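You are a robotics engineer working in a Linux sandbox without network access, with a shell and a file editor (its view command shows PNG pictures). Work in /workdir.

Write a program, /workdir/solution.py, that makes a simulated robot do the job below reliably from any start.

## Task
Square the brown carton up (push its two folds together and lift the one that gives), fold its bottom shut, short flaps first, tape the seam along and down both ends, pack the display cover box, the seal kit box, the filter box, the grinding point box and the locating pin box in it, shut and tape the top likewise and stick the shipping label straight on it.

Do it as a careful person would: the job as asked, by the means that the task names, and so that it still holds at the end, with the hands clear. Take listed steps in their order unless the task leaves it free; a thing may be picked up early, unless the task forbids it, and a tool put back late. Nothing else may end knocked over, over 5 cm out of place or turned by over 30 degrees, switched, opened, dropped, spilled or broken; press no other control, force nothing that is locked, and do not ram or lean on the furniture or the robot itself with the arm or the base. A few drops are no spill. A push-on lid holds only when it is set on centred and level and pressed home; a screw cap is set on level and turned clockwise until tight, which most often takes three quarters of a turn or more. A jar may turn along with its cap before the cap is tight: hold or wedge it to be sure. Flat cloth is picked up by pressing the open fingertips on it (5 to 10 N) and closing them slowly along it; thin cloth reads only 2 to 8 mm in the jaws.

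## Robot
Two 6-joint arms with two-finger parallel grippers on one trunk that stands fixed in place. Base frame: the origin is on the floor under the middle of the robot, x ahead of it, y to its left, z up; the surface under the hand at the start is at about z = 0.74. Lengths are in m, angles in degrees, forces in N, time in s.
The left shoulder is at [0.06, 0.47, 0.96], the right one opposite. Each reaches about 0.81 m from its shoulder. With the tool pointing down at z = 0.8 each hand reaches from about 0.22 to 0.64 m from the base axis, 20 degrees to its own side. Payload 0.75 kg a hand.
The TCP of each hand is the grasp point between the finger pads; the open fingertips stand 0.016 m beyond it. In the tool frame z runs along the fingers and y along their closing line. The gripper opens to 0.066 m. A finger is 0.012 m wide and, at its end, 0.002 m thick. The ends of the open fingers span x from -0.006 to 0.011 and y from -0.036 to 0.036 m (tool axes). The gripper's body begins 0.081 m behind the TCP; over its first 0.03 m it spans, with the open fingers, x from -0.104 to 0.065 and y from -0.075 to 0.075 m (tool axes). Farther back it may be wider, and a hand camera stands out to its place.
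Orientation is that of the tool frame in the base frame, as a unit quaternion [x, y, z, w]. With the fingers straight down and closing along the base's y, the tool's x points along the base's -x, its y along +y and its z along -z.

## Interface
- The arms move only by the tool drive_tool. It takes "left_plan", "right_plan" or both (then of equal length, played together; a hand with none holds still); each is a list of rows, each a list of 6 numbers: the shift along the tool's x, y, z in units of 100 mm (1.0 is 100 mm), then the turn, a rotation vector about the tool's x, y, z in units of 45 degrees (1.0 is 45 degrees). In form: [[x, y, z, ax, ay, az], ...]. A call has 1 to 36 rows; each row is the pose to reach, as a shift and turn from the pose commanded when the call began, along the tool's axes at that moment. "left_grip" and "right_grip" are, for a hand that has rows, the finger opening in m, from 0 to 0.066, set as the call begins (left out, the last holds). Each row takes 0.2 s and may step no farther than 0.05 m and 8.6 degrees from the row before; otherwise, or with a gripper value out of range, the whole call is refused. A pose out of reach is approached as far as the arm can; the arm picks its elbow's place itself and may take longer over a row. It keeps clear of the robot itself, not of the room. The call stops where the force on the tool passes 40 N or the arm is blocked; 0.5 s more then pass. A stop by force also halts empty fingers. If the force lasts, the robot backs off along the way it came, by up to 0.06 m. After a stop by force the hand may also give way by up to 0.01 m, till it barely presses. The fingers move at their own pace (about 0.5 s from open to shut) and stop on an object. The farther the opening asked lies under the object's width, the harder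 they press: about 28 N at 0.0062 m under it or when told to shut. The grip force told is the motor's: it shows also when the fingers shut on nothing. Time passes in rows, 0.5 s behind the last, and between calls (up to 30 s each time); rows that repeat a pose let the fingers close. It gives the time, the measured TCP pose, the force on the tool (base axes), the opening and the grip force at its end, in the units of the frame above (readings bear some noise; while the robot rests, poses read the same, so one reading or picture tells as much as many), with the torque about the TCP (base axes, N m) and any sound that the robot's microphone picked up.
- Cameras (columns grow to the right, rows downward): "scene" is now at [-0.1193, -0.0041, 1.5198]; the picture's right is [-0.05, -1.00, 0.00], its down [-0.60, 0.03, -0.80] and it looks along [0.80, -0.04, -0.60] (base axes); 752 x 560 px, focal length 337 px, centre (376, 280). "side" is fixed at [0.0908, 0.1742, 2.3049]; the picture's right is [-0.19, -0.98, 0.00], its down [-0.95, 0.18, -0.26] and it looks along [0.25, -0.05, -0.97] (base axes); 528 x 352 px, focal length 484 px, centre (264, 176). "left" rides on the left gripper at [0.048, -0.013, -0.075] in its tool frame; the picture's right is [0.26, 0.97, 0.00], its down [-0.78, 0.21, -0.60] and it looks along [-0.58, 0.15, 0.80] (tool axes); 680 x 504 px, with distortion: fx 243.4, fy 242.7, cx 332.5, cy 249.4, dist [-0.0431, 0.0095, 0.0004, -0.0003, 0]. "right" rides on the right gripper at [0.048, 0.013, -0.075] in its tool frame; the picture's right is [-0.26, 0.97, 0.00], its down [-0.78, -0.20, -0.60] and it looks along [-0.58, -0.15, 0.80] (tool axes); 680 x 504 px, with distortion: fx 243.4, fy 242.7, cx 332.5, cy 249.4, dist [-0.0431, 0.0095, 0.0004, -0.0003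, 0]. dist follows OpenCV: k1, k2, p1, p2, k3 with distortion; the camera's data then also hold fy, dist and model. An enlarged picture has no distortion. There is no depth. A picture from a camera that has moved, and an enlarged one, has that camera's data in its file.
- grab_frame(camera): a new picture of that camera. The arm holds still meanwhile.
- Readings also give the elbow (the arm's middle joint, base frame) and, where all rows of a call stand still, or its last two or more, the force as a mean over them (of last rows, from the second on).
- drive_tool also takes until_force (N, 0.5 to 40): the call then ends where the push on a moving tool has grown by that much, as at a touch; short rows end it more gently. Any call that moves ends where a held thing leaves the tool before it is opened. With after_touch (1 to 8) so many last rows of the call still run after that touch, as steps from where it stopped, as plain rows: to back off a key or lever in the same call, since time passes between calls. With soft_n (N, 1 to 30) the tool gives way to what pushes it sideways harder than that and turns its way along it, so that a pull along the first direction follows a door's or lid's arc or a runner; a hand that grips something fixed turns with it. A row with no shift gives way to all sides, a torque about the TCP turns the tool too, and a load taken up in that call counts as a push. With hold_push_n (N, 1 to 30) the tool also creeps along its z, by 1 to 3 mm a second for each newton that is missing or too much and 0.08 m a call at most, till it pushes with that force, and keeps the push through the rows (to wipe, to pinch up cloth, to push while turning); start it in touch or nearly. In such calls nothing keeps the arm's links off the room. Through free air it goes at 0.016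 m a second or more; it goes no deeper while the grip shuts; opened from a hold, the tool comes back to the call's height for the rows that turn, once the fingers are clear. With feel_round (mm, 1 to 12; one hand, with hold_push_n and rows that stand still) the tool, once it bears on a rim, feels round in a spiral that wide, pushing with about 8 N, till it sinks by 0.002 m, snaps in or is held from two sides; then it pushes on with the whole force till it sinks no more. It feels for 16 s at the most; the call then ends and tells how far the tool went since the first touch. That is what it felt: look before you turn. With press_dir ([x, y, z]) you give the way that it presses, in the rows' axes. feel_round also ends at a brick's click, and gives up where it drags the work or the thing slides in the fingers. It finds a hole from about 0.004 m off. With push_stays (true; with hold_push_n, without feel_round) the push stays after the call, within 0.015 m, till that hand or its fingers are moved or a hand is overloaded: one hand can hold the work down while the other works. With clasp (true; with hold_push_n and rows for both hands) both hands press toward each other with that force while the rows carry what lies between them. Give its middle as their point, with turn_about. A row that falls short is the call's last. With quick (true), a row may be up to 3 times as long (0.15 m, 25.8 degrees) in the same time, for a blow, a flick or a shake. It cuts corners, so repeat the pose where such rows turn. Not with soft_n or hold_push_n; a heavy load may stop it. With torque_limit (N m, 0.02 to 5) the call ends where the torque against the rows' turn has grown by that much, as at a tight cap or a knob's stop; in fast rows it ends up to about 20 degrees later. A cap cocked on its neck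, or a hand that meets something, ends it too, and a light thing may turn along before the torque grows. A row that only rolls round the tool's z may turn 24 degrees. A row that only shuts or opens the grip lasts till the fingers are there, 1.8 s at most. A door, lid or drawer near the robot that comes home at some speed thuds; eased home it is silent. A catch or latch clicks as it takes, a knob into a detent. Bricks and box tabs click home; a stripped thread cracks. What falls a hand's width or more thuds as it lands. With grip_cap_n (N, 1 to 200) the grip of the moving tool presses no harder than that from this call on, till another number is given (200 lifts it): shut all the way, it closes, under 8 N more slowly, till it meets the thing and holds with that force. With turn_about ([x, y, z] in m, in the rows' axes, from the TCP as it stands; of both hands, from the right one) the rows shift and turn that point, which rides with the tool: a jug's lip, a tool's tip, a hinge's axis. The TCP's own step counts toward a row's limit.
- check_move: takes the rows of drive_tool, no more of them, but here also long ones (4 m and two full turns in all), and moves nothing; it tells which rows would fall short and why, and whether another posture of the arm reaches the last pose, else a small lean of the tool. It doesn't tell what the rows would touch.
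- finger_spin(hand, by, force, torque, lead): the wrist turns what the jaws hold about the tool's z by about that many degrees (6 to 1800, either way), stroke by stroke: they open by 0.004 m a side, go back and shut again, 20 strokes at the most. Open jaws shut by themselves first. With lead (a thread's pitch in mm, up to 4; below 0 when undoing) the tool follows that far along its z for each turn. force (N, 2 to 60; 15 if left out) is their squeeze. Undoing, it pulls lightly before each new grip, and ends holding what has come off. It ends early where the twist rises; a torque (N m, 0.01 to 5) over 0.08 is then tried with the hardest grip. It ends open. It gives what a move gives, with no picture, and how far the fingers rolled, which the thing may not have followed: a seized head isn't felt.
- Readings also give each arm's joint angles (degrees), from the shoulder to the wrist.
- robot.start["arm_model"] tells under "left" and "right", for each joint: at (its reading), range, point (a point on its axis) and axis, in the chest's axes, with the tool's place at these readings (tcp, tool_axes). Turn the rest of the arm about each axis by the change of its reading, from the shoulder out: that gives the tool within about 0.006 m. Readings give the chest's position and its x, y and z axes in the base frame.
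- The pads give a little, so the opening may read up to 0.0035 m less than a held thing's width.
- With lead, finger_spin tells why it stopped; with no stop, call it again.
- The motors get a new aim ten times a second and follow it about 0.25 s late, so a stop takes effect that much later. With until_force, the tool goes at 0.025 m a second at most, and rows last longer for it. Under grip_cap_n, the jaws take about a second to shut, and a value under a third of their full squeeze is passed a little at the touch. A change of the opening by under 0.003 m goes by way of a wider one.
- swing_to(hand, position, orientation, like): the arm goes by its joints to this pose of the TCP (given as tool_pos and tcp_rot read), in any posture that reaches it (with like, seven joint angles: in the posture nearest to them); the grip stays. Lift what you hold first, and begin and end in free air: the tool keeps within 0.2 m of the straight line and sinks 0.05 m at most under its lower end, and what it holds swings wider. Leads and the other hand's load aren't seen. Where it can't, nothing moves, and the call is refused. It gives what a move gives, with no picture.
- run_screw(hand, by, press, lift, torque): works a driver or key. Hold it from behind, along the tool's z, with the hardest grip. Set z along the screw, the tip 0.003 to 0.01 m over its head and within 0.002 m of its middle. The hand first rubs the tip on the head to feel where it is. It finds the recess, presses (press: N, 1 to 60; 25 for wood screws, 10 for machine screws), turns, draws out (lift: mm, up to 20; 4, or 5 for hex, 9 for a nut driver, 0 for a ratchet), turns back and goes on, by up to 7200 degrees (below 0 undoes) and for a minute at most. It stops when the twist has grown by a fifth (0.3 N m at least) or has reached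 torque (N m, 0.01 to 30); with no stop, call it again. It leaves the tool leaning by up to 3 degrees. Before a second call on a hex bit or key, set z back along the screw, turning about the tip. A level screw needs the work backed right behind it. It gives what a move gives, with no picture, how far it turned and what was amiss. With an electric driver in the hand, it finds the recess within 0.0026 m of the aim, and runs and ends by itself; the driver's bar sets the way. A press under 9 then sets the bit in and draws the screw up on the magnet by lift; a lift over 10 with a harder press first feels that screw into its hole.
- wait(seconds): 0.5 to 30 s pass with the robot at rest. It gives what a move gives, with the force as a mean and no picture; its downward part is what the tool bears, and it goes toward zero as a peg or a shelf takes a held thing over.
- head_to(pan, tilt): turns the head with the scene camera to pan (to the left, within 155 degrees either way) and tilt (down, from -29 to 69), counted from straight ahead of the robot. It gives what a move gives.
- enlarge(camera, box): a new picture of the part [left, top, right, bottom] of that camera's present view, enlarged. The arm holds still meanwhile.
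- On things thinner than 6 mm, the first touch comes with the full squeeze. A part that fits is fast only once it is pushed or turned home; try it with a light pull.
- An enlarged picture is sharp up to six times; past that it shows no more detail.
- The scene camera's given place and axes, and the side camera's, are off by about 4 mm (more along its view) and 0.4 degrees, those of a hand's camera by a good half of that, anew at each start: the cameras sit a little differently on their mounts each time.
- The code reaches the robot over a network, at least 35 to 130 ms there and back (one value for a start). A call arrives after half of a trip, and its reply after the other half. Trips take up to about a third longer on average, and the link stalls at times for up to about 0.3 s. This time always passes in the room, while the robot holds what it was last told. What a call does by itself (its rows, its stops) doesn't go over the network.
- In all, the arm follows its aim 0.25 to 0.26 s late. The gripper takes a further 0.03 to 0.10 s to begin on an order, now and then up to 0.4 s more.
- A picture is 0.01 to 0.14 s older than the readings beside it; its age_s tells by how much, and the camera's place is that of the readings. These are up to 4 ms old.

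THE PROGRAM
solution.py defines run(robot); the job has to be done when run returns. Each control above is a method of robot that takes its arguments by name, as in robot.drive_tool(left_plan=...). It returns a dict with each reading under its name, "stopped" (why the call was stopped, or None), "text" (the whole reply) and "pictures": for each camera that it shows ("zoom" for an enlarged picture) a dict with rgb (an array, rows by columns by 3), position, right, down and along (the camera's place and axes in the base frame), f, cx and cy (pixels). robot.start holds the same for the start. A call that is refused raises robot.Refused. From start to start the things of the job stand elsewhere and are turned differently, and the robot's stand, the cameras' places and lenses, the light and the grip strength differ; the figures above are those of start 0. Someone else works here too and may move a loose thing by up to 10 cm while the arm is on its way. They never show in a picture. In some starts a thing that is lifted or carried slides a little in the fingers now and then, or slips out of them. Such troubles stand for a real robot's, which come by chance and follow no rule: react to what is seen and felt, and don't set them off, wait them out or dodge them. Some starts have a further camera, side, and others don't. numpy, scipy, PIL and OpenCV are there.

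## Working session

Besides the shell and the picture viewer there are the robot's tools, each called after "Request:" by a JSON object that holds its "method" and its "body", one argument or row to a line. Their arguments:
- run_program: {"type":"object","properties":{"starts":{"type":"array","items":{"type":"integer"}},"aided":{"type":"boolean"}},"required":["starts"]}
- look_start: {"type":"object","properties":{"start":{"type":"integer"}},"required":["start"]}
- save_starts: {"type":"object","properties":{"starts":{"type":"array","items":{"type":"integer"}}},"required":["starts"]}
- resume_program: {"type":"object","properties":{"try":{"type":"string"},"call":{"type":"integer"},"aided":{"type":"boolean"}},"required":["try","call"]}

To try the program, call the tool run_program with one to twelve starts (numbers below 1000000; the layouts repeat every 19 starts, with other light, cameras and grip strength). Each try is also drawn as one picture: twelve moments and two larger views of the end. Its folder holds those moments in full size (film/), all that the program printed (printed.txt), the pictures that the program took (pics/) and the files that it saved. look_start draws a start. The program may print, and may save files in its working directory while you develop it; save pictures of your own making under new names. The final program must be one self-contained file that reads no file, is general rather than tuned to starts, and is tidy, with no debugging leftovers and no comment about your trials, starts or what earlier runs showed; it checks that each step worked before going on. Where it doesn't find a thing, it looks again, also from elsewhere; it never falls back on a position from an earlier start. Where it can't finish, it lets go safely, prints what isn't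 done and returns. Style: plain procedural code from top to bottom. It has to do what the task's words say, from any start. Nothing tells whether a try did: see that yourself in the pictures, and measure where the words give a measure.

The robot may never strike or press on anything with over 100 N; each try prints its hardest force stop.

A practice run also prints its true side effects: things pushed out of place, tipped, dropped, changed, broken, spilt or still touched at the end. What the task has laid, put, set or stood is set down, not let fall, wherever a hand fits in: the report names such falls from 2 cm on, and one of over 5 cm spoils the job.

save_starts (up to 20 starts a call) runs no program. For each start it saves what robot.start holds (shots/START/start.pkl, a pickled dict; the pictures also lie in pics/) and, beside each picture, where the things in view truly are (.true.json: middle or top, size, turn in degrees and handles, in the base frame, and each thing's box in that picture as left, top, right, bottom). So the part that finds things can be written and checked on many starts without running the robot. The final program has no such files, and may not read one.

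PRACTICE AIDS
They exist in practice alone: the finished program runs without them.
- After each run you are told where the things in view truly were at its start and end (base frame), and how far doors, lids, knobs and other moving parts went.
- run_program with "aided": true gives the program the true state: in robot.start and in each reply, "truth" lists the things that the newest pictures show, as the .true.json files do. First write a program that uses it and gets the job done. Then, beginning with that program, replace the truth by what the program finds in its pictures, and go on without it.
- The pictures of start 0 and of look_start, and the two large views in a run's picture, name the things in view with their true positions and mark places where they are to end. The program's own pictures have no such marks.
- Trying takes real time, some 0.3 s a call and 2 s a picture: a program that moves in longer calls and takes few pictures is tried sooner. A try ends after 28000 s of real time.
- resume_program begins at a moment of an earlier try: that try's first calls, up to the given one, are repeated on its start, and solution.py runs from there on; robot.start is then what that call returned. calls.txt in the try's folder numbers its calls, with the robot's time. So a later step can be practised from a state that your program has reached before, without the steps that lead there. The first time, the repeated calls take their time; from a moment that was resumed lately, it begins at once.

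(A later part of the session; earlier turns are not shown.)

Request:
{"method": "run_program", "body": {
  "starts": [133,134,135,136,137,138,139,140,141,142,143,144]
}}

```text
start 133: the program ran to its end; ended at 206 s after 155 calls; force stops 0; side effects: none; picture: runs/099_start133/film.png
truly, at the start (base frame, m): brown carton middle [0.477, 0.098, 0.742], turned -82.0 degrees; display cover box middle [0.477, 0.328, 0.752], turned 59.0 degrees; brown carton inside top [0.433, 0.092, 0.818], turned -82.0 degrees; seal kit box middle [0.451, 0.477, 0.752], turned -38.0 degrees; filter box middle [0.571, 0.459, 0.758], turned 168.0 degrees; grinding point box middle [0.515, 0.562, 0.751], turned -122.0 degrees; locating pin box middle [0.475, -0.473, 0.754], turned -141.0 degrees; shipping label middle [0.674, 0.413, 0.815], turned -101.0 degrees; brown carton left bottom flap middle [0.388, 0.121, 0.748], turned to 0.0 degrees (shut 90.0, open 0.0); brown carton left wall middle [0.472, 0.133, 0.748], turned to 2.0 degrees (shut 90.0, open 0.0); brown carton front bottom flap middle [0.389, 0.086, 0.742], turned to 0.0 degrees (shut 90.0, open 0.0); brown carton left top flap middle [0.557, 0.144, 0.748], turned to 0.0 degrees (shut 90.0, open 0.0); red tape gun middle [0.593, -0.31, 0.769], turned 3.0 degrees; brown carton front top flap middle [0.565, 0.11, 0.742], turned to 0.0 degrees (shut 90.0, open 0.0)
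truly, at the end (base frame, m): brown carton middle [0.409, 0.04, 0.742], turned -100.0 degrees; display cover box middle [0.477, 0.328, 0.752], turned 59.0 degrees; brown carton inside top [0.365, 0.048, 0.818], turned -100.0 degrees; seal kit box middle [0.451, 0.477, 0.752], turned -38.0 degrees; filter box middle [0.571, 0.459, 0.758], turned 168.0 degrees; grinding point box middle [0.515, 0.562, 0.751], turned -122.0 degrees; locating pin box middle [0.475, -0.473, 0.754], turned -141.0 degrees; shipping label middle [0.674, 0.413, 0.815], turned -101.0 degrees; red tape gun middle [0.593, -0.31, 0.769], turned 3.0 degrees; label feeder middle [0.7, 0.407, 0.777], turned -101.0 degrees
truly, parts that move: brown carton left bottom flap turns from 90 (shut) to 0 (open) degrees: 0 at the start, -1 to 0 on the way, -1 at the end; brown carton left wall turns from 90 (shut) to 0 (open) degrees: 2 at the start, 2 to 135 on the way, 66.1 at the end; brown carton front bottom flap turns from 90 (shut) to 0 (open) degrees: 0 at the start, 0 to 0 on the way, 0 at the end; brown carton left top flap turns from 90 (shut) to 0 (open) degrees: 0 at the start, 0 to 0 on the way, 0 at the end; brown carton front top flap turns from 90 (shut) to 0 (open) degrees: 0 at the start, 0 to 0.6 on the way, 0.5 at the end; brown carton back bottom flap turns from 90 (shut) to 0 (open) degrees: 0 at the start, 0 to 0 on the way, 0 at the end; brown carton back wall turns from 90 (shut) to 0 (open) degrees: 178 at the start, 45 to 178 on the way, 113.9 at the end; brown carton back top flap turns from 90 (shut) to 0 (open) degrees: 0 at the start, 0 to 0 on the way, 0 at the end
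Stopped: the carton is not to be seen. Not done: shutting the bottom, taping the bottom, packing, shutting the top, taping the top, labelling.

start 134: the program ran to its end; ended at 752 s after 506 calls; force stops 0; side effects: none; picture: runs/099_start134/film.png
truly, at the start (base frame, m): brown carton middle [0.489, 0.168, 0.742], turned -87.0 degrees; display cover box middle [0.549, 0.441, 0.752], turned 48.0 degrees; brown carton inside top [0.444, 0.165, 0.818], turned -87.0 degrees; seal kit box middle [0.702, 0.211, 0.752], turned 19.0 degrees; filter box middle [0.455, 0.586, 0.758], turned 146.0 degrees; grinding point box middle [0.44, 0.333, 0.751], turned 132.0 degrees; locating pin box middle [0.478, -0.397, 0.754], turned -130.0 degrees; shipping label middle [0.673, 0.417, 0.815], turned -80.0 degrees; brown carton back bottom flap middle [0.408, 0.013, 0.751], turned to 0.0 degrees (shut 90.0, open 0.0); brown carton front bottom flap middle [0.4, 0.163, 0.742], turned to 0.0 degrees (shut 90.0, open 0.0); brown carton back wall middle [0.497, 0.018, 0.751], turned to 178.0 degrees (shut 90.0, open 0.0); brown carton left bottom flap middle [0.402, 0.198, 0.748], turned to 0.0 degrees (shut 90.0, open 0.0); brown carton left wall middle [0.487, 0.203, 0.748], turned to 2.0 degrees (shut 90.0, open 0.0); label feeder middle [0.698, 0.422, 0.777], turned -80.0 degrees; brown carton back top flap middle [0.585, 0.023, 0.751], turned to 0.0 degrees (shut 90.0, open 0.0); brown carton left top flap middle [0.572, 0.207, 0.748], turned to 0.0 degrees (shut 90.0, open 0.0)
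truly, at the end (base frame, m): brown carton middle [0.381, -0.065, 0.792], turned 154.0 degrees; display cover box middle [0.417, 0.005, 0.757], turned 65.0 degrees; brown carton inside top [0.414, 0.004, 0.748], turned 154.0 degrees; seal kit box middle [0.478, -0.008, 0.76], turned -27.0 degrees; filter box middle [0.43, 0.034, 0.788], turned 65.0 degrees; grinding point box middle [0.357, 0.048, 0.758], turned 64.0 degrees; locating pin box middle [0.401, -0.027, 0.782], turned -27.0 degrees; shipping label middle [0.425, 0.039, 0.845], turned -114.0 degrees; label feeder middle [0.698, 0.422, 0.777], turned -80.0 degrees
truly, parts that move: brown carton back bottom flap turns from 90 (shut) to 0 (open) degrees: 0 at the start, 0 to 90.3 on the way, 90 at the end; brown carton front bottom flap turns from 90 (shut) to 0 (open) degrees: 0 at the start, 0 to 90.4 on the way, 90 at the end; brown carton back wall turns from 90 (shut) to 0 (open) degrees: 178 at the start, 45 to 178 on the way, 92.4 at the end; brown carton left bottom flap turns from 90 (shut) to 0 (open) degrees: 0 at the start, 0 to 148.7 on the way, 89.7 at the end; brown carton left wall turns from 90 (shut) to 0 (open) degrees: 2 at the start, 2 to 135 on the way, 87.6 at the end; brown carton back top flap turns from 90 (shut) to 0 (open) degrees: 0 at the start, -114.5 to 90.3 on the way, 90.3 at the end; brown carton left top flap turns from 90 (shut) to 0 (open) degrees: 0 at the start, 0 to 150.8 on the way, 91.5 at the end; brown carton front top flap turns from 90 (shut) to 0 (open) degrees: 0 at the start, -114.6 to 90.4 on the way, 90.2 at the end

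start 135: the program ran to its end; ended at 730 s after 500 calls; force stops 0; side effects: none; picture: runs/099_start135/film.png
truly, at the start (base frame, m): brown carton middle [0.465, 0.125, 0.742], turned -90.0 degrees; display cover box middle [0.344, 0.31, 0.752], turned -98.0 degrees; brown carton inside top [0.42, 0.125, 0.818], turned -90.0 degrees; seal kit box middle [0.67, 0.221, 0.752], turned -18.0 degrees; filter box middle [0.489, 0.428, 0.758], turned -147.0 degrees; grinding point box middle [0.357, 0.568, 0.751], turned 152.0 degrees; locating pin box middle [0.484, -0.443, 0.754], turned -180.0 degrees; shipping label middle [0.6, 0.37, 0.815], turned -90.0 degrees; brown carton back bottom flap middle [0.376, -0.025, 0.751], turned to 0.0 degrees (shut 90.0, open 0.0); brown carton back wall middle [0.465, -0.025, 0.751], turned to 178.0 degrees (shut 90.0, open 0.0); brown carton front bottom flap middle [0.376, 0.125, 0.742], turned to 0.0 degrees (shut 90.0, open 0.0); brown carton left bottom flap middle [0.38, 0.16, 0.748], turned to 0.0 degrees (shut 90.0, open 0.0); brown carton left wall middle [0.465, 0.16, 0.748], turned to 2.0 degrees (shut 90.0, open 0.0); brown carton back top flap middle [0.554, -0.025, 0.751], turned to 0.0 degrees (shut 90.0, open 0.0); label feeder middle [0.626, 0.37, 0.777], turned -90.0 degrees; brown carton left top flap middle [0.55, 0.16, 0.748], turned to 0.0 degrees (shut 90.0, open 0.0)
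truly, at the end (base frame, m): brown carton middle [0.355, -0.061, 0.792], turned 156.0 degrees; display cover box middle [0.386, 0.011, 0.757], turned -116.0 degrees; brown carton inside top [0.385, 0.009, 0.748], turned 156.0 degrees; seal kit box middle [0.45, 0.004, 0.76], turned -27.0 degrees; filter box middle [0.4, 0.038, 0.788], turned -116.0 degrees; grinding point box middle [0.33, 0.049, 0.758], turned 64.0 degrees; locating pin box middle [0.378, -0.026, 0.782], turned 161.0 degrees; shipping label middle [0.396, 0.04, 0.845], turned -115.0 degrees; label feeder middle [0.626, 0.37, 0.777], turned -90.0 degrees; red tape gun middle [0.494, -0.274, 0.769], turned 15.0 degrees
truly, parts that move: brown carton back bottom flap turns from 90 (shut) to 0 (open) degrees: 0 at the start, 0 to 90.4 on the way, 90 at the end; brown carton back wall turns from 90 (shut) to 0 (open) degrees: 178 at the start, 45 to 178 on the way, 92.3 at the end; brown carton front bottom flap turns from 90 (shut) to 0 (open) degrees: 0 at the start, -1.4 to 90.4 on the way, 90 at the end; brown carton left bottom flap turns from 90 (shut) to 0 (open) degrees: 0 at the start, 0 to 148.5 on the way, 89.7 at the end; brown carton left wall turns from 90 (shut) to 0 (open) degrees: 2 at the start, 2 to 135 on the way, 87.7 at the end; brown carton back top flap turns from 90 (shut) to 0 (open) degrees: 0 at the start, -119.9 to 90.3 on the way, 89.6 at the end; brown carton left top flap turns from 90 (shut) to 0 (open) degrees: 0 at the start, 0 to 150.8 on the way, 91.5 at the end; brown carton front top flap turns from 90 (shut) to 0 (open) degrees: 0 at the start, -117.4 to 90.6 on the way, 90.2 at the end

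start 136: the program ran to its end; ended at 741 s after 508 calls; force stops 0; side effects: none; picture: runs/099_start136/film.png
truly, at the start (base frame, m): brown carton middle [0.462, 0.083, 0.742], turned -81.0 degrees; display cover box middle [0.542, 0.395, 0.752], turned 147.0 degrees; brown carton inside top [0.418, 0.076, 0.818], turned -81.0 degrees; seal kit box middle [0.595, 0.288, 0.752], turned -13.0 degrees; filter box middle [0.68, 0.16, 0.758], turned 85.0 degrees; grinding point box middle [0.583, 0.532, 0.751], turned -148.0 degrees; locating pin box middle [0.517, -0.459, 0.754], turned -40.0 degrees; shipping label middle [0.709, 0.37, 0.815], turned -80.0 degrees; brown carton back bottom flap middle [0.396, -0.079, 0.751], turned to 0.0 degrees (shut 90.0, open 0.0); brown carton back wall middle [0.484, -0.066, 0.751], turned to 178.0 degrees (shut 90.0, open 0.0); brown carton front bottom flap middle [0.374, 0.069, 0.742], turned to 0.0 degrees (shut 90.0, open 0.0); brown carton left bottom flap middle [0.373, 0.105, 0.748], turned to 0.0 degrees (shut 90.0, open 0.0); brown carton left wall middle [0.457, 0.117, 0.748], turned to 2.0 degrees (shut 90.0, open 0.0); brown carton back top flap middle [0.572, -0.052, 0.751], turned to 0.0 degrees (shut 90.0, open 0.0); brown carton left top flap middle [0.54, 0.13, 0.748], turned to 0.0 degrees (shut 90.0, open 0.0); brown carton front top flap middle [0.55, 0.096, 0.742], turned to 0.0 degrees (shut 90.0, open 0.0)
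truly, at the end (base frame, m): brown carton middle [0.384, -0.063, 0.792], turned 154.0 degrees; display cover box middle [0.416, 0.011, 0.755], turned 60.0 degrees; brown carton inside top [0.417, 0.006, 0.748], turned 154.0 degrees; seal kit box middle [0.485, -0.006, 0.76], turned -32.0 degrees; filter box middle [0.434, 0.042, 0.785], turned 60.0 degrees; grinding point box middle [0.364, 0.048, 0.758], turned 59.0 degrees; locating pin box middle [0.409, -0.022, 0.781], turned -23.0 degrees; shipping label middle [0.424, 0.039, 0.845], turned -118.0 degrees
truly, parts that move: brown carton back bottom flap turns from 90 (shut) to 0 (open) degrees: 0 at the start, 0 to 90.4 on the way, 90 at the end; brown carton back wall turns from 90 (shut) to 0 (open) degrees: 178 at the start, 45 to 178 on the way, 92.2 at the end; brown carton front bottom flap turns from 90 (shut) to 0 (open) degrees: 0 at the start, -0.5 to 90.4 on the way, 90 at the end; brown carton left bottom flap turns from 90 (shut) to 0 (open) degrees: 0 at the start, 0 to 147.7 on the way, 89.7 at the end; brown carton left wall turns from 90 (shut) to 0 (open) degrees: 2 at the start, 2 to 135 on the way, 87.8 at the end; brown carton back top flap turns from 90 (shut) to 0 (open) degrees: 0 at the start, -117.1 to 90.4 on the way, 90.3 at the end; brown carton left top flap turns from 90 (shut) to 0 (open) degrees: 0 at the start, -0.2 to 150.8 on the way, 91.4 at the end; brown carton front top flap turns from 90 (shut) to 0 (open) degrees: 0 at the start, -115.2 to 90.6 on the way, 90.3 at the end

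start 137: the program ran to its end; ended at 747 s after 506 calls; force stops 0; side effects: none; picture: runs/099_start137/film.png
truly, at the start (base frame, m): brown carton middle [0.43, 0.108, 0.742], turned -76.0 degrees; display cover box middle [0.411, 0.339, 0.752], turned 91.0 degrees; brown carton inside top [0.387, 0.097, 0.818], turned -76.0 degrees; seal kit box middle [0.406, 0.563, 0.752], turned 169.0 degrees; filter box middle [0.53, 0.32, 0.758], turned -117.0 degrees; grinding point box middle [0.512, 0.51, 0.751], turned -171.0 degrees; locating pin box middle [0.477, -0.409, 0.754], turned 41.0 degrees; shipping label middle [0.695, 0.338, 0.815], turned -82.0 degrees; brown carton back bottom flap middle [0.379, -0.059, 0.751], turned to 0.0 degrees (shut 90.0, open 0.0); brown carton front bottom flap middle [0.344, 0.087, 0.742], turned to 0.0 degrees (shut 90.0, open 0.0); brown carton left bottom flap middle [0.34, 0.122, 0.748], turned to 0.0 degrees (shut 90.0, open 0.0); brown carton back wall middle [0.466, -0.038, 0.751], turned to 178.0 degrees (shut 90.0, open 0.0); brown carton left wall middle [0.422, 0.142, 0.748], turned to 2.0 degrees (shut 90.0, open 0.0); brown carton left top flap middle [0.505, 0.162, 0.748], turned to 0.0 degrees (shut 90.0, open 0.0); brown carton back top flap middle [0.552, -0.017, 0.751], turned to 0.0 degrees (shut 90.0, open 0.0); brown carton front top flap middle [0.517, 0.129, 0.742], turned to 0.0 degrees (shut 90.0, open 0.0)
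truly, at the end (base frame, m): brown carton middle [0.368, -0.063, 0.792], turned 159.0 degrees; display cover box middle [0.399, 0.012, 0.755], turned 73.0 degrees; brown carton inside top [0.396, 0.008, 0.748], turned 159.0 degrees; seal kit box middle [0.465, 0.004, 0.76], turned 73.0 degrees; filter box middle [0.41, 0.04, 0.785], turned -107.0 degrees; grinding point box middle [0.339, 0.048, 0.758], turned 73.0 degrees; locating pin box middle [0.387, -0.026, 0.781], turned 160.0 degrees; shipping label middle [0.406, 0.042, 0.845], turned -108.0 degrees
truly, parts that move: brown carton back bottom flap turns from 90 (shut) to 0 (open) degrees: 0 at the start, 0 to 90.3 on the way, 90 at the end; brown carton front bottom flap turns from 90 (shut) to 0 (open) degrees: 0 at the start, -1 to 90.3 on the way, 90 at the end; brown carton left bottom flap turns from 90 (shut) to 0 (open) degrees: 0 at the start, 0 to 148.4 on the way, 89.7 at the end; brown carton back wall turns from 90 (shut) to 0 (open) degrees: 178 at the start, 45 to 178 on the way, 92.5 at the end; brown carton left wall turns from 90 (shut) to 0 (open) degrees: 2 at the start, 2 to 135 on the way, 87.5 at the end; brown carton left top flap turns from 90 (shut) to 0 (open) degrees: 0 at the start, -0.4 to 150.8 on the way, 91.4 at the end; brown carton back top flap turns from 90 (shut) to 0 (open) degrees: 0 at the start, -118.2 to 90.3 on the way, 90.3 at the end; brown carton front top flap turns from 90 (shut) to 0 (open) degrees: 0 at the start, -112.7 to 90.4 on the way, 90 at the end

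start 138: the program ran to its end; ended at 727 s after 495 calls; force stops 0; side effects: none; picture: runs/099_start138/film.png
truly, at the start (base frame, m): brown carton middle [0.395, 0.077, 0.742], turned -82.0 degrees; display cover box middle [0.472, 0.318, 0.752], turned -164.0 degrees; brown carton inside top [0.351, 0.07, 0.818], turned -82.0 degrees; seal kit box middle [0.378, 0.443, 0.752], turned 110.0 degrees; filter box middle [0.346, 0.322, 0.758], turned 103.0 degrees; grinding point box middle [0.402, 0.533, 0.751], turned 24.0 degrees; locating pin box middle [0.34, -0.448, 0.754], turned -9.0 degrees; shipping label middle [0.682, 0.29, 0.815], turned -117.0 degrees; brown carton back bottom flap middle [0.328, -0.085, 0.751], turned to 0.0 degrees (shut 90.0, open 0.0); brown carton back wall middle [0.416, -0.072, 0.751], turned to 178.0 degrees (shut 90.0, open 0.0); brown carton front bottom flap middle [0.307, 0.064, 0.742], turned to 0.0 degrees (shut 90.0, open 0.0); brown carton left bottom flap middle [0.306, 0.099, 0.748], turned to 0.0 degrees (shut 90.0, open 0.0); brown carton left wall middle [0.39, 0.111, 0.748], turned to 2.0 degrees (shut 90.0, open 0.0); brown carton back top flap middle [0.504, -0.059, 0.751], turned to 0.0 degrees (shut 90.0, open 0.0); brown carton front top flap middle [0.483, 0.089, 0.742], turned to 0.0 degrees (shut 90.0, open 0.0); brown carton left top flap middle [0.474, 0.124, 0.748], turned to 0.0 degrees (shut 90.0, open 0.0)
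truly, at the end (base frame, m): brown carton middle [0.347, -0.063, 0.792], turned 158.0 degrees; display cover box middle [0.374, 0.01, 0.755], turned -110.0 degrees; brown carton inside top [0.375, 0.008, 0.748], turned 158.0 degrees; seal kit box middle [0.441, -0.001, 0.76], turned 70.0 degrees; filter box middle [0.386, 0.041, 0.785], turned 70.0 degrees; grinding point box middle [0.319, 0.043, 0.758], turned -110.0 degrees; locating pin box middle [0.358, -0.024, 0.781], turned -23.0 degrees; shipping label middle [0.382, 0.038, 0.845], turned -111.0 degrees; red tape gun middle [0.541, -0.295, 0.769], turned -7.0 degrees
truly, parts that move: brown carton back bottom flap turns from 90 (shut) to 0 (open) degrees: 0 at the start, 0 to 90.3 on the way, 90 at the end; brown carton back wall turns from 90 (shut) to 0 (open) degrees: 178 at the start, 45 to 178 on the way, 92.3 at the end; brown carton front bottom flap turns from 90 (shut) to 0 (open) degrees: 0 at the start, 0 to 90.3 on the way, 90 at the end; brown carton left bottom flap turns from 90 (shut) to 0 (open) degrees: 0 at the start, 0 to 148.4 on the way, 89.7 at the end; brown carton left wall turns from 90 (shut) to 0 (open) degrees: 2 at the start, 2 to 135 on the way, 87.7 at the end; brown carton back top flap turns from 90 (shut) to 0 (open) degrees: 0 at the start, -117.4 to 90.3 on the way, 90.3 at the end; brown carton front top flap turns from 90 (shut) to 0 (open) degrees: 0 at the start, -115.4 to 90.4 on the way, 90.1 at the end; brown carton left top flap turns from 90 (shut) to 0 (open) degrees: 0 at the start, 0 to 149.8 on the way, 90.5 at the end

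start 139: the program ran to its end; ended at 996 s after 657 calls; force stops 0; side effects: none; picture: runs/099_start139/film.png
truly, at the start (base frame, m): brown carton middle [0.465, 0.125, 0.742], turned -90.0 degrees; display cover box middle [0.365, 0.35, 0.752], turned -90.0 degrees; brown carton inside top [0.42, 0.125, 0.818], turned -90.0 degrees; seal kit box middle [0.402, 0.515, 0.752], turned 23.0 degrees; filter box middle [0.654, 0.24, 0.758], turned 138.0 degrees; grinding point box middle [0.444, 0.39, 0.751], turned 73.0 degrees; locating pin box middle [0.373, -0.477, 0.754], turned 142.0 degrees; shipping label middle [0.6, 0.37, 0.815], turned -90.0 degrees; brown carton back bottom flap middle [0.376, -0.025, 0.751], turned to 0.0 degrees (shut 90.0, open 0.0); brown carton left bottom flap middle [0.38, 0.16, 0.748], turned to 0.0 degrees (shut 90.0, open 0.0); brown carton left wall middle [0.465, 0.16, 0.748], turned to 2.0 degrees (shut 90.0, open 0.0); brown carton front bottom flap middle [0.376, 0.125, 0.742], turned to 0.0 degrees (shut 90.0, open 0.0); brown carton back wall middle [0.465, -0.025, 0.751], turned to 178.0 degrees (shut 90.0, open 0.0); label feeder middle [0.626, 0.37, 0.777], turned -90.0 degrees; brown carton left top flap middle [0.55, 0.16, 0.748], turned to 0.0 degrees (shut 90.0, open 0.0); brown carton front top flap middle [0.554, 0.125, 0.742], turned to 0.0 degrees (shut 90.0, open 0.0)
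truly, at the end (base frame, m): brown carton middle [0.342, -0.065, 0.792], turned 157.0 degrees; display cover box middle [0.373, 0.008, 0.755], turned -109.0 degrees; brown carton inside top [0.372, 0.006, 0.748], turned 157.0 degrees; seal kit box middle [0.439, -0.003, 0.76], turned -18.0 degrees; filter box middle [0.388, 0.038, 0.785], turned 72.0 degrees; grinding point box middle [0.315, 0.046, 0.758], turned 71.0 degrees; locating pin box middle [0.356, -0.023, 0.781], turned 156.0 degrees; shipping label middle [0.6, 0.37, 0.815], turned -90.0 degrees; label feeder middle [0.626, 0.37, 0.777], turned -90.0 degrees; red tape gun middle [0.495, -0.276, 0.769], turned 9.0 degrees
truly, parts that move: brown carton back bottom flap turns from 90 (shut) to 0 (open) degrees: 0 at the start, 0 to 90.3 on the way, 90 at the end; brown carton left bottom flap turns from 90 (shut) to 0 (open) degrees: 0 at the start, 0 to 147.9 on the way, 89.7 at the end; brown carton left wall turns from 90 (shut) to 0 (open) degrees: 2 at the start, 2 to 135 on the way, 87.5 at the end; brown carton front bottom flap turns from 90 (shut) to 0 (open) degrees: 0 at the start, 0 to 90.3 on the way, 90 at the end; brown carton back wall turns from 90 (shut) to 0 (open) degrees: 178 at the start, 45 to 178 on the way, 92.5 at the end; brown carton left top flap turns from 90 (shut) to 0 (open) degrees: 0 at the start, 0 to 150.8 on the way, 91.2 at the end; brown carton front top flap turns from 90 (shut) to 0 (open) degrees: 0 at the start, -118.4 to 90.4 on the way, 88.9 at the end; brown carton back top flap turns from 90 (shut) to 0 (open) degrees: 0 at the start, -122.7 to 90.4 on the way, 90.1 at the end
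Stopped: the tape does not hold. Not done: taping the top, labelling.

start 140: the program ran to its end; ended at 757 s after 499 calls; force stops 0; side effects: none; picture: runs/099_start140/film.png
truly, at the start (base frame, m): brown carton middle [0.371, 0.109, 0.742], turned -76.0 degrees; display cover box middle [0.329, 0.357, 0.752], turned 135.0 degrees; brown carton inside top [0.327, 0.098, 0.818], turned -76.0 degrees; seal kit box middle [0.508, 0.529, 0.752], turned 23.0 degrees; filter box middle [0.439, 0.35, 0.758], turned -18.0 degrees; grinding point box middle [0.333, 0.599, 0.751], turned -13.0 degrees; locating pin box middle [0.335, -0.425, 0.754], turned 119.0 degrees; shipping label middle [0.614, 0.334, 0.815], turned -80.0 degrees; brown carton back bottom flap middle [0.321, -0.058, 0.751], turned to 0.0 degrees (shut 90.0, open 0.0); brown carton front bottom flap middle [0.284, 0.087, 0.742], turned to 0.0 degrees (shut 90.0, open 0.0); brown carton left bottom flap middle [0.28, 0.122, 0.748], turned to 0.0 degrees (shut 90.0, open 0.0); brown carton back wall middle [0.407, -0.037, 0.751], turned to 178.0 degrees (shut 90.0, open 0.0); brown carton left wall middle [0.362, 0.143, 0.748], turned to 2.0 degrees (shut 90.0, open 0.0); brown carton back top flap middle [0.493, -0.015, 0.751], turned to 0.0 degrees (shut 90.0, open 0.0); brown carton front top flap middle [0.457, 0.13, 0.742], turned to 0.0 degrees (shut 90.0, open 0.0); brown carton left top flap middle [0.444, 0.163, 0.748], turned to 0.0 degrees (shut 90.0, open 0.0)
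truly, at the end (base frame, m): brown carton middle [0.35, -0.065, 0.792], turned 158.0 degrees; display cover box middle [0.378, 0.011, 0.755], turned 69.0 degrees; brown carton inside top [0.379, 0.007, 0.748], turned 158.0 degrees; seal kit box middle [0.447, -0.004, 0.76], turned -21.0 degrees; filter box middle [0.391, 0.038, 0.785], turned -111.0 degrees; grinding point box middle [0.322, 0.045, 0.758], turned -111.0 degrees; locating pin box middle [0.366, -0.025, 0.781], turned 162.0 degrees; shipping label middle [0.388, 0.04, 0.845], turned -111.0 degrees; red tape gun middle [0.448, -0.274, 0.769], turned 8.0 degrees; label feeder middle [0.639, 0.338, 0.777], turned -80.0 degrees
truly, parts that move: brown carton back bottom flap turns from 90 (shut) to 0 (open) degrees: 0 at the start, 0 to 90.3 on the way, 90 at the end; brown carton front bottom flap turns from 90 (shut) to 0 (open) degrees: 0 at the start, -0.7 to 90.3 on the way, 90 at the end; brown carton left bottom flap turns from 90 (shut) to 0 (open) degrees: 0 at the start, 0 to 148.4 on the way, 89.7 at the end; brown carton back wall turns from 90 (shut) to 0 (open) degrees: 178 at the start, 45 to 178 on the way, 92.1 at the end; brown carton left wall turns from 90 (shut) to 0 (open) degrees: 2 at the start, 2 to 135 on the way, 87.9 at the end; brown carton back top flap turns from 90 (shut) to 0 (open) degrees: 0 at the start, -117.3 to 90.4 on the way, 90.3 at the end; brown carton front top flap turns from 90 (shut) to 0 (open) degrees: 0 at the start, -117.2 to 90.4 on the way, 90.2 at the end; brown carton left top flap turns from 90 (shut) to 0 (open) degrees: 0 at the start, 0 to 150.8 on the way, 91.3 at the end

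start 141: the program ran to its end; ended at 746 s after 497 calls; force stops 0; side effects: none; picture: runs/099_start141/film.png
truly, at the start (base frame, m): brown carton middle [0.326, 0.074, 0.742], turned -93.0 degrees; display cover box middle [0.287, 0.354, 0.752], turned 143.0 degrees; brown carton inside top [0.281, 0.077, 0.818], turned -93.0 degrees; seal kit box middle [0.412, 0.309, 0.752], turned 110.0 degrees; filter box middle [0.281, 0.502, 0.758], turned 167.0 degrees; grinding point box middle [0.397, 0.41, 0.751], turned 157.0 degrees; locating pin box middle [0.263, -0.501, 0.754], turned 116.0 degrees; shipping label middle [0.521, 0.345, 0.815], turned -65.0 degrees; brown carton back wall middle [0.317, -0.075, 0.751], turned to 178.0 degrees (shut 90.0, open 0.0); brown carton back top flap middle [0.405, -0.081, 0.751], turned to 0.0 degrees (shut 90.0, open 0.0); brown carton front top flap middle [0.414, 0.069, 0.742], turned to 0.0 degrees (shut 90.0, open 0.0); brown carton left wall middle [0.328, 0.109, 0.748], turned to 2.0 degrees (shut 90.0, open 0.0); brown carton left top flap middle [0.413, 0.104, 0.748], turned to 0.0 degrees (shut 90.0, open 0.0); brown carton back bottom flap middle [0.228, -0.07, 0.751], turned to 0.0 degrees (shut 90.0, open 0.0); label feeder middle [0.545, 0.356, 0.777], turned -65.0 degrees; brown carton front bottom flap middle [0.237, 0.08, 0.742], turned to 0.0 degrees (shut 90.0, open 0.0)
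truly, at the end (base frame, m): brown carton middle [0.351, -0.062, 0.792], turned 155.0 degrees; display cover box middle [0.388, 0.011, 0.755], turned 63.0 degrees; brown carton inside top [0.384, 0.007, 0.748], turned 155.0 degrees; seal kit box middle [0.45, -0.005, 0.76], turned 63.0 degrees; filter box middle [0.401, 0.04, 0.785], turned 62.0 degrees; grinding point box middle [0.331, 0.047, 0.758], turned -117.0 degrees; locating pin box middle [0.367, -0.021, 0.781], turned 157.0 degrees; shipping label middle [0.398, 0.041, 0.845], turned -115.0 degrees; red tape gun middle [0.456, -0.337, 0.769], turned 3.0 degrees; label feeder middle [0.545, 0.356, 0.777], turned -65.0 degrees
truly, parts that move: brown carton back wall turns from 90 (shut) to 0 (open) degrees: 178 at the start, 45 to 178 on the way, 91.4 at the end; brown carton back top flap turns from 90 (shut) to 0 (open) degrees: 0 at the start, -114.5 to 90.3 on the way, 90.2 at the end; brown carton front top flap turns from 90 (shut) to 0 (open) degrees: 0 at the start, -112.3 to 90.5 on the way, 90.2 at the end; brown carton left wall turns from 90 (shut) to 0 (open) degrees: 2 at the start, 2 to 135 on the way, 88.6 at the end; brown carton left top flap turns from 90 (shut) to 0 (open) degrees: 0 at the start, 0 to 149.7 on the way, 90.6 at the end; brown carton back bottom flap turns from 90 (shut) to 0 (open) degrees: 0 at the start, 0 to 90.3 on the way, 90 at the end; brown carton front bottom flap turns from 90 (shut) to 0 (open) degrees: 0 at the start, -0.5 to 90.3 on the way, 90 at the end; brown carton left bottom flap turns from 90 (shut) to 0 (open) degrees: 0 at the start, 0 to 148.4 on the way, 89.7 at the end

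start 142: the program ran to its end; ended at 841 s after 533 calls; force stops 0; side effects: none; picture: runs/099_start142/film.png
truly, at the start (base frame, m): brown carton middle [0.365, 0.125, 0.742], turned -90.0 degrees; display cover box middle [0.272, 0.505, 0.752], turned -140.0 degrees; brown carton inside top [0.32, 0.125, 0.818], turned -90.0 degrees; seal kit box middle [0.482, 0.479, 0.752], turned 111.0 degrees; filter box middle [0.377, 0.296, 0.758], turned -62.0 degrees; grinding point box middle [0.383, 0.47, 0.751], turned 166.0 degrees; locating pin box middle [0.348, -0.465, 0.754], turned 28.0 degrees; shipping label middle [0.5, 0.37, 0.815], turned -90.0 degrees; brown carton back bottom flap middle [0.276, -0.025, 0.751], turned to 0.0 degrees (shut 90.0, open 0.0); brown carton back wall middle [0.365, -0.025, 0.751], turned to 178.0 degrees (shut 90.0, open 0.0); brown carton front bottom flap middle [0.276, 0.125, 0.742], turned to 0.0 degrees (shut 90.0, open 0.0); brown carton left bottom flap middle [0.28, 0.16, 0.748], turned to 0.0 degrees (shut 90.0, open 0.0); brown carton left wall middle [0.365, 0.16, 0.748], turned to 2.0 degrees (shut 90.0, open 0.0); brown carton back top flap middle [0.454, -0.025, 0.751], turned to 0.0 degrees (shut 90.0, open 0.0); brown carton front top flap middle [0.454, 0.125, 0.742], turned to 0.0 degrees (shut 90.0, open 0.0); brown carton left top flap middle [0.45, 0.16, 0.748], turned to 0.0 degrees (shut 90.0, open 0.0)
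truly, at the end (base frame, m): brown carton middle [0.352, -0.069, 0.792], turned 157.0 degrees; display cover box middle [0.38, 0.009, 0.755], turned 68.0 degrees; seal kit box middle [0.449, -0.006, 0.76], turned 158.0 degrees; filter box middle [0.39, 0.033, 0.785], turned -112.0 degrees; grinding point box middle [0.324, 0.041, 0.758], turned 68.0 degrees; locating pin box middle [0.373, -0.03, 0.781], turned 159.0 degrees; shipping label middle [0.392, 0.033, 0.845], turned -112.0 degrees; label feeder middle [0.526, 0.37, 0.777], turned -90.0 degrees; red tape gun middle [0.398, -0.274, 0.769], turned 11.0 degrees
truly, parts that move: brown carton back bottom flap turns from 90 (shut) to 0 (open) degrees: 0 at the start, 0 to 90.4 on the way, 90 at the end; brown carton back wall turns from 90 (shut) to 0 (open) degrees: 178 at the start, 45 to 178 on the way, 92.3 at the end; brown carton front bottom flap turns from 90 (shut) to 0 (open) degrees: 0 at the start, -1.2 to 90.4 on the way, 90 at the end; brown carton left bottom flap turns from 90 (shut) to 0 (open) degrees: 0 at the start, 0 to 148.8 on the way, 89.7 at the end; brown carton left wall turns from 90 (shut) to 0 (open) degrees: 2 at the start, 2 to 135 on the way, 87.7 at the end; brown carton back top flap turns from 90 (shut) to 0 (open) degrees: 0 at the start, -117.3 to 90.4 on the way, 90.3 at the end; brown carton front top flap turns from 90 (shut) to 0 (open) degrees: 0 at the start, -118.6 to 90.5 on the way, 90.2 at the end; brown carton left top flap turns from 90 (shut) to 0 (open) degrees: 0 at the start, 0 to 150.8 on the way, 91.5 at the end

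start 143: the program ran to its end; ended at 723 s after 497 calls; force stops 0; side effects: none; picture: runs/099_start143/film.png
truly, at the start (base frame, m): brown carton middle [0.452, 0.093, 0.742], turned -97.0 degrees; display cover box middle [0.434, 0.333, 0.752], turned -156.0 degrees; brown carton inside top [0.408, 0.098, 0.818], turned -97.0 degrees; seal kit box middle [0.307, 0.432, 0.752], turned -101.0 degrees; filter box middle [0.448, 0.479, 0.758], turned -98.0 degrees; grinding point box middle [0.291, 0.316, 0.751], turned 115.0 degrees; locating pin box middle [0.354, -0.518, 0.754], turned -25.0 degrees; shipping label middle [0.603, 0.327, 0.815], turned -106.0 degrees; red tape gun middle [0.451, -0.341, 0.769], turned 11.0 degrees; label feeder middle [0.628, 0.32, 0.777], turned -106.0 degrees
truly, at the end (base frame, m): brown carton middle [0.349, -0.06, 0.792], turned 156.0 degrees; display cover box middle [0.385, 0.019, 0.755], turned -110.0 degrees; brown carton inside top [0.38, 0.01, 0.748], turned 156.0 degrees; seal kit box middle [0.456, -0.002, 0.76], turned 160.0 degrees; filter box middle [0.4, 0.046, 0.785], turned -110.0 degrees; grinding point box middle [0.33, 0.052, 0.758], turned 70.0 degrees; locating pin box middle [0.371, -0.023, 0.781], turned -26.0 degrees; shipping label middle [0.391, 0.039, 0.845], turned -112.0 degrees; red tape gun middle [0.46, -0.345, 0.769], turned 4.0 degrees; label feeder middle [0.628, 0.32, 0.777], turned -106.0 degrees
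truly, parts that move: brown carton left bottom flap turns from 90 (shut) to 0 (open) degrees: 0 at the start, 0 to 148.4 on the way, 89.7 at the end; brown carton left wall turns from 90 (shut) to 0 (open) degrees: 2 at the start, 2 to 135 on the way, 87.7 at the end; brown carton front bottom flap turns from 90 (shut) to 0 (open) degrees: 0 at the start, 0 to 90.3 on the way, 90 at the end; brown carton left top flap turns from 90 (shut) to 0 (open) degrees: 0 at the start, 0 to 150.7 on the way, 91.1 at the end; brown carton front top flap turns from 90 (shut) to 0 (open) degrees: 0 at the start, -115.7 to 90.4 on the way, 90.2 at the end; brown carton back bottom flap turns from 90 (shut) to 0 (open) degrees: 0 at the start, 0 to 90.3 on the way, 90 at the end; brown carton back wall turns from 90 (shut) to 0 (open) degrees: 178 at the start, 45 to 178 on the way, 92.3 at the end; brown carton back top flap turns from 90 (shut) to 0 (open) degrees: 0 at the start, -119.8 to 90.4 on the way, 90.3 at the end

start 144: the program ran to its end; ended at 797 s after 515 calls; force stops 0; side effects: none; picture: runs/099_start144/film.png
truly, at the start (base frame, m): brown carton middle [0.39, 0.129, 0.742], turned -109.0 degrees; display cover box middle [0.257, 0.438, 0.752], turned -25.0 degrees; brown carton inside top [0.348, 0.144, 0.818], turned -109.0 degrees; seal kit box middle [0.412, 0.317, 0.752], turned -158.0 degrees; filter box middle [0.385, 0.464, 0.758], turned 51.0 degrees; grinding point box middle [0.244, 0.567, 0.751], turned 132.0 degrees; locating pin box middle [0.292, -0.447, 0.754], turned -122.0 degrees; shipping label middle [0.5, 0.37, 0.815], turned -90.0 degrees; brown carton back bottom flap middle [0.257, 0.017, 0.751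], turned to 0.0 degrees (shut 90.0, open 0.0); brown carton back wall middle [0.341, -0.012, 0.751], turned to 178.0 degrees (shut 90.0, open 0.0); brown carton back top flap middle [0.424, -0.042, 0.751], turned to 0.0 degrees (shut 90.0, open 0.0); brown carton front bottom flap middle [0.306, 0.159, 0.742], turned to 0.0 degrees (shut 90.0, open 0.0); brown carton left bottom flap middle [0.322, 0.191, 0.748], turned to 0.0 degrees (shut 90.0, open 0.0); brown carton left wall middle [0.402, 0.162, 0.748], turned to 2.0 degrees (shut 90.0, open 0.0); label feeder middle [0.526, 0.37, 0.777], turned -90.0 degrees; brown carton front top flap middle [0.474, 0.1, 0.742], turned to 0.0 degrees (shut 90.0, open 0.0)
truly, at the end (base frame, m): brown carton middle [0.357, -0.062, 0.792], turned 157.0 degrees; display cover box middle [0.386, 0.011, 0.755], turned -112.0 degrees; brown carton inside top [0.387, 0.009, 0.748], turned 157.0 degrees; seal kit box middle [0.453, 0.002, 0.76], turned 158.0 degrees; filter box middle [0.398, 0.04, 0.785], turned 68.0 degrees; grinding point box middle [0.336, 0.046, 0.758], turned 68.0 degrees; locating pin box middle [0.371, -0.022, 0.781], turned -21.0 degrees; shipping label middle [0.398, 0.038, 0.845], turned -112.0 degrees; label feeder middle [0.526, 0.37, 0.777], turned -90.0 degrees; red tape gun middle [0.397, -0.272, 0.769], turned 11.0 degrees
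truly, parts that move: brown carton back bottom flap turns from 90 (shut) to 0 (open) degrees: 0 at the start, 0 to 90.3 on the way, 90 at the end; brown carton back wall turns from 90 (shut) to 0 (open) degrees: 178 at the start, 45 to 178 on the way, 92.2 at the end; brown carton back top flap turns from 90 (shut) to 0 (open) degrees: 0 at the start, -115.1 to 90.4 on the way, 90.3 at the end; brown carton front bottom flap turns from 90 (shut) to 0 (open) degrees: 0 at the start, -0.1 to 90.4 on the way, 90 at the end; brown carton left bottom flap turns from 90 (shut) to 0 (open) degrees: 0 at the start, 0 to 148 on the way, 89.7 at the end; brown carton left wall turns from 90 (shut) to 0 (open) degrees: 2 at the start, 2 to 135 on the way, 87.8 at the end; brown carton front top flap turns from 90 (shut) to 0 (open) degrees: 0 at the start, -116 to 90.5 on the way, 90.2 at the end; brown carton left top flap turns from 90 (shut) to 0 (open) degrees: 0 at the start, 0 to 150.8 on the way, 91.5 at the end
```

```bash
cd /workdir; python3 -c "
import cv2,numpy as np,glob
ims=[cv2.resize(cv2.imread(sorted(glob.glob('runs/099_start%d/pics/*_zoom.png'%s))[-1]),(450,336)) for s in range(133,145)]
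cv2.imwrite('/tmp/a.png',np.vstack([np.hstack(ims[i:i+4]) for i in (0,4,8)]))"; cat src/d_turn.py; sed -n 100,156p runs/099_start133/calls.txt | tr '\n' ';'; ls runs/099_start133/pics | grep png | tail -22 | tr '\n' ' '
```

```text
# ---------------------------------------------------------------- turning the carton between both hands

CLAMP_OPENING = 0.03
TUBE_FORCE, CLAMP_FORCE = 9, 10         # while both ends are open, a hard clamp would skew the carton


def clamp(centre, across, half, line, lift, force=0.0, gap=0.0):
    """Both hands' open fingertips on opposite walls, set in a row along line, wrists raised by lift."""
    poses = {}
    for hand in HANDS:
        inward = -SIDE[hand] * across
        axes = frame(inward, SIDE[hand] * line)
        axes = axes @ rot(Y, lift)
        lead = max(edge * axes[:, 0] @ inward for edge in (-0.004, 0.004))
        poses[hand] = tip_at(centre - inward * (half + lead + gap), axes, force * inward)
    return poses


def take_between(hold, force):
    """Come down on both sides and close in; hold gives the poses for a force and a gap."""
    apart = hold(0, 0.025)
    for hand in HANDS:
        swing(hand, shifted(apart[hand], 0.1 * Z))
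    move_both([apart], left_grip=CLAMP_OPENING, right_grip=CLAMP_OPENING)
    move_both([hold(0, 0.008)], step=0.01)
    for _ in range(2):
        settle(*HANDS, tolerance=0.0012)
    move_both([hold(0, 0), hold(force, 0)], step=0.008)


def release_between(hold):
    move_both([hold(0, 0), hold(0, 0.03)], step=0.01)
    move_both([{hand: shifted(wanted(hand), 0.14 * Z + 0.04 * SIDE[hand] * Y) for hand in HANDS}])


def work_place(y):
    """Where the carton is taped: as near as the table's edge allows."""
    return vec(np.clip(table_edge(y) + 0.105, 0.38, 0.44), y, 0)


def stand_bottom_up():
    """From lying on a long wall to standing on its open top flaps."""
    def hold(place, along, angle, force, gap=0.0):
        turn = rot(-along, angle)
        poses = clamp(place, -along, LENGTH / 2, turn @ np.cross(Z, along), 30 * cos(angle), force, gap)
        return {hand: shifted(target, SIDE[hand] * left_higher / 2 * turn @ Z, target[2]) for hand, target in poses.items()}

    goal, off_middle, left_higher = work_place(0), 0.005, -0.002
    for _ in range(4):
        middle, along = state["carton"]
        start = middle + (TABLE + WIDTH / 2) * Z - off_middle * np.cross(Z, along)
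        take_between(lambda force, gap: hold(start, along, 0, force, gap), TUBE_FORCE); see('clamped')
        found = find_lying_carton(middle, along)
        if found and abs(found[2] - 90.5) < 5:
            break
        release_between(lambda force, gap: hold(start, along, 0, force, gap)); note('SKEWED')
        left_higher += 0.004 * np.sign(found[2] - 90) if found else 0
        see_to_square()
    else:
        raise Trouble("the carton skews between the hands")
    end = goal + (TABLE + LONG_FLAP + HEIGHT / 2 + off_middle) * Z
    move_both([hold(start + 0.04 * Z, along, 0, TUBE_FORCE)]
              + [hold(end + 0.05 * Z, -Y, angle, TUBE_FORCE) for angle in range(0, 91, 10)], step=0.02); see('turned')
    move_both([hold(end - 0.003 * Z, -Y, 90, TUBE_FORCE)], step=0.008)
    release_between(lambda force, gap: hold(end - 0.003 * Z, -Y, 90, force, gap))
    state.update({"bottom up": True, "carton": (goal, -Y)})
    find_carton((0, 0, 0, 0)); cart()


def turn_by_flap(goal, goal_along):
    """Slide the carton round by its upright right flap."""
    centre, along = state["carton"]
    across = np.cross(Z, along)
    start = tip_at(centre - (WIDTH - CARD) / 2 * across + (top_height() + 0.035) * Z, rot(across, 15) @ frame(-Z, across))
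    swing("right", shifted(start, 0.08 * Z))
    move(right=start, right_grip=0.045)
    settle("right")
    grip("right", 0)
    turn = wrap(heading(goal_along) - heading(along))
    move(right=[turned(start, centre, rot(Z, share * turn), share * (goal - centre)) for share in np.linspace(0, 1, 9)[1:]],
         step=0.02, turn=5)
    settle("right"); rep('yawed', 'right')
    grip("right", 0.045)
    shift("right", 0.08 * Z)
    state["carton"] = goal, goal_along


def turn_over(goal, goal_along):
    """From standing on its open top flaps to standing on its taped bottom."""
    def hold(place, along, angle, force, gap=0.0):
        across = np.cross(Z, along)
        return clamp(place, across, WIDTH / 2, rot(across, 20 - angle) @ -along, -30 * cos(angle), force, gap)

    (centre, along), off_middle = state["carton"], 0.018
    start, end = centre + (TABLE + LONG_FLAP + HEIGHT / 2 - off_middle) * Z, goal + (TABLE + HEIGHT / 2 + off_middle) * Z
    air = (centre + goal) / 2 + (TABLE + 0.19) * Z
    take_between(lambda force, gap: hold(start, along, 0, force, gap), CLAMP_FORCE); see('clamped')
    move_both([hold(start + 0.04 * Z, along, 0, CLAMP_FORCE)]
              + [hold(air, level(-5), angle, CLAMP_FORCE) for angle in range(0, 181, 10)]
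              + [hold(end + 0.03 * Z, goal_along, 180, CLAMP_FORCE)], step=0.02); see('over')
    move_both([hold(end - 0.003 * Z, goal_along, 180, CLAMP_FORCE)], step=0.006)
    release_between(lambda force, gap: hold(end - 0.003 * Z, goal_along, 180, force, gap))
    state.update({"bottom up": False, "carton": (goal, goal_along)})
    find_carton((0, 0, 0, 0)); cart()
100 123.9 s drive_tool;101 124.0 s enlarge;102 126.5 s drive_tool;103 128.1 s drive_tool;104 128.3 s enlarge;105 130.0 s swing_to;106 131.0 s swing_to;107 132.2 s drive_tool;108 133.3 s drive_tool;109 134.1 s drive_tool;110 135.0 s drive_tool;111 136.3 s drive_tool;112 136.4 s enlarge;113 142.8 s drive_tool;114 144.8 s drive_tool;115 146.4 s drive_tool;116 148.1 s drive_tool;117 148.2 s enlarge;118 149.1 s enlarge;119 151.2 s head_to;120 151.3 s grab_frame;121 151.5 s enlarge;122 152.4 s enlarge;123 154.9 s head_to;124 155.0 s grab_frame;125 155.1 s enlarge;126 157.3 s head_to;127 157.5 s grab_frame;128 159.3 s swing_to;129 161.4 s swing_to;130 162.6 s drive_tool;131 164.8 s drive_tool;132 165.6 s drive_tool;133 167.2 s drive_tool;134 168.1 s drive_tool;135 169.9 s drive_tool;136 185.6 s wait;137 188.0 s drive_tool;138 189.9 s swing_to;139 191.8 s swing_to;140 191.9 s enlarge;141 192.8 s enlarge;142 195.0 s head_to;143 195.1 s grab_frame;144 195.3 s enlarge;145 196.2 s enlarge;146 198.7 s head_to;147 198.8 s grab_frame;148 198.9 s enlarge;149 199.8 s enlarge;150 202.0 s head_to;151 202.1 s grab_frame;152 202.9 s drive_tool;153 203.8 s drive_tool;154 204.7 s swing_to;155 205.6 s swing_to;081_zoom.png 109_zoom.png 119_zoom.png 122_zoom.png 131_zoom.png 137_zoom.png 138_zoom.png 141_scene.png 142_zoom.png 143_zoom.png 145_scene.png 146_zoom.png 148_scene.png 163_zoom.png 164_zoom.png 166_scene.png 167_zoom.png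 168_zoom.png 170_scene.png 171_zoom.png 172_zoom.png 174_scene.png 
```

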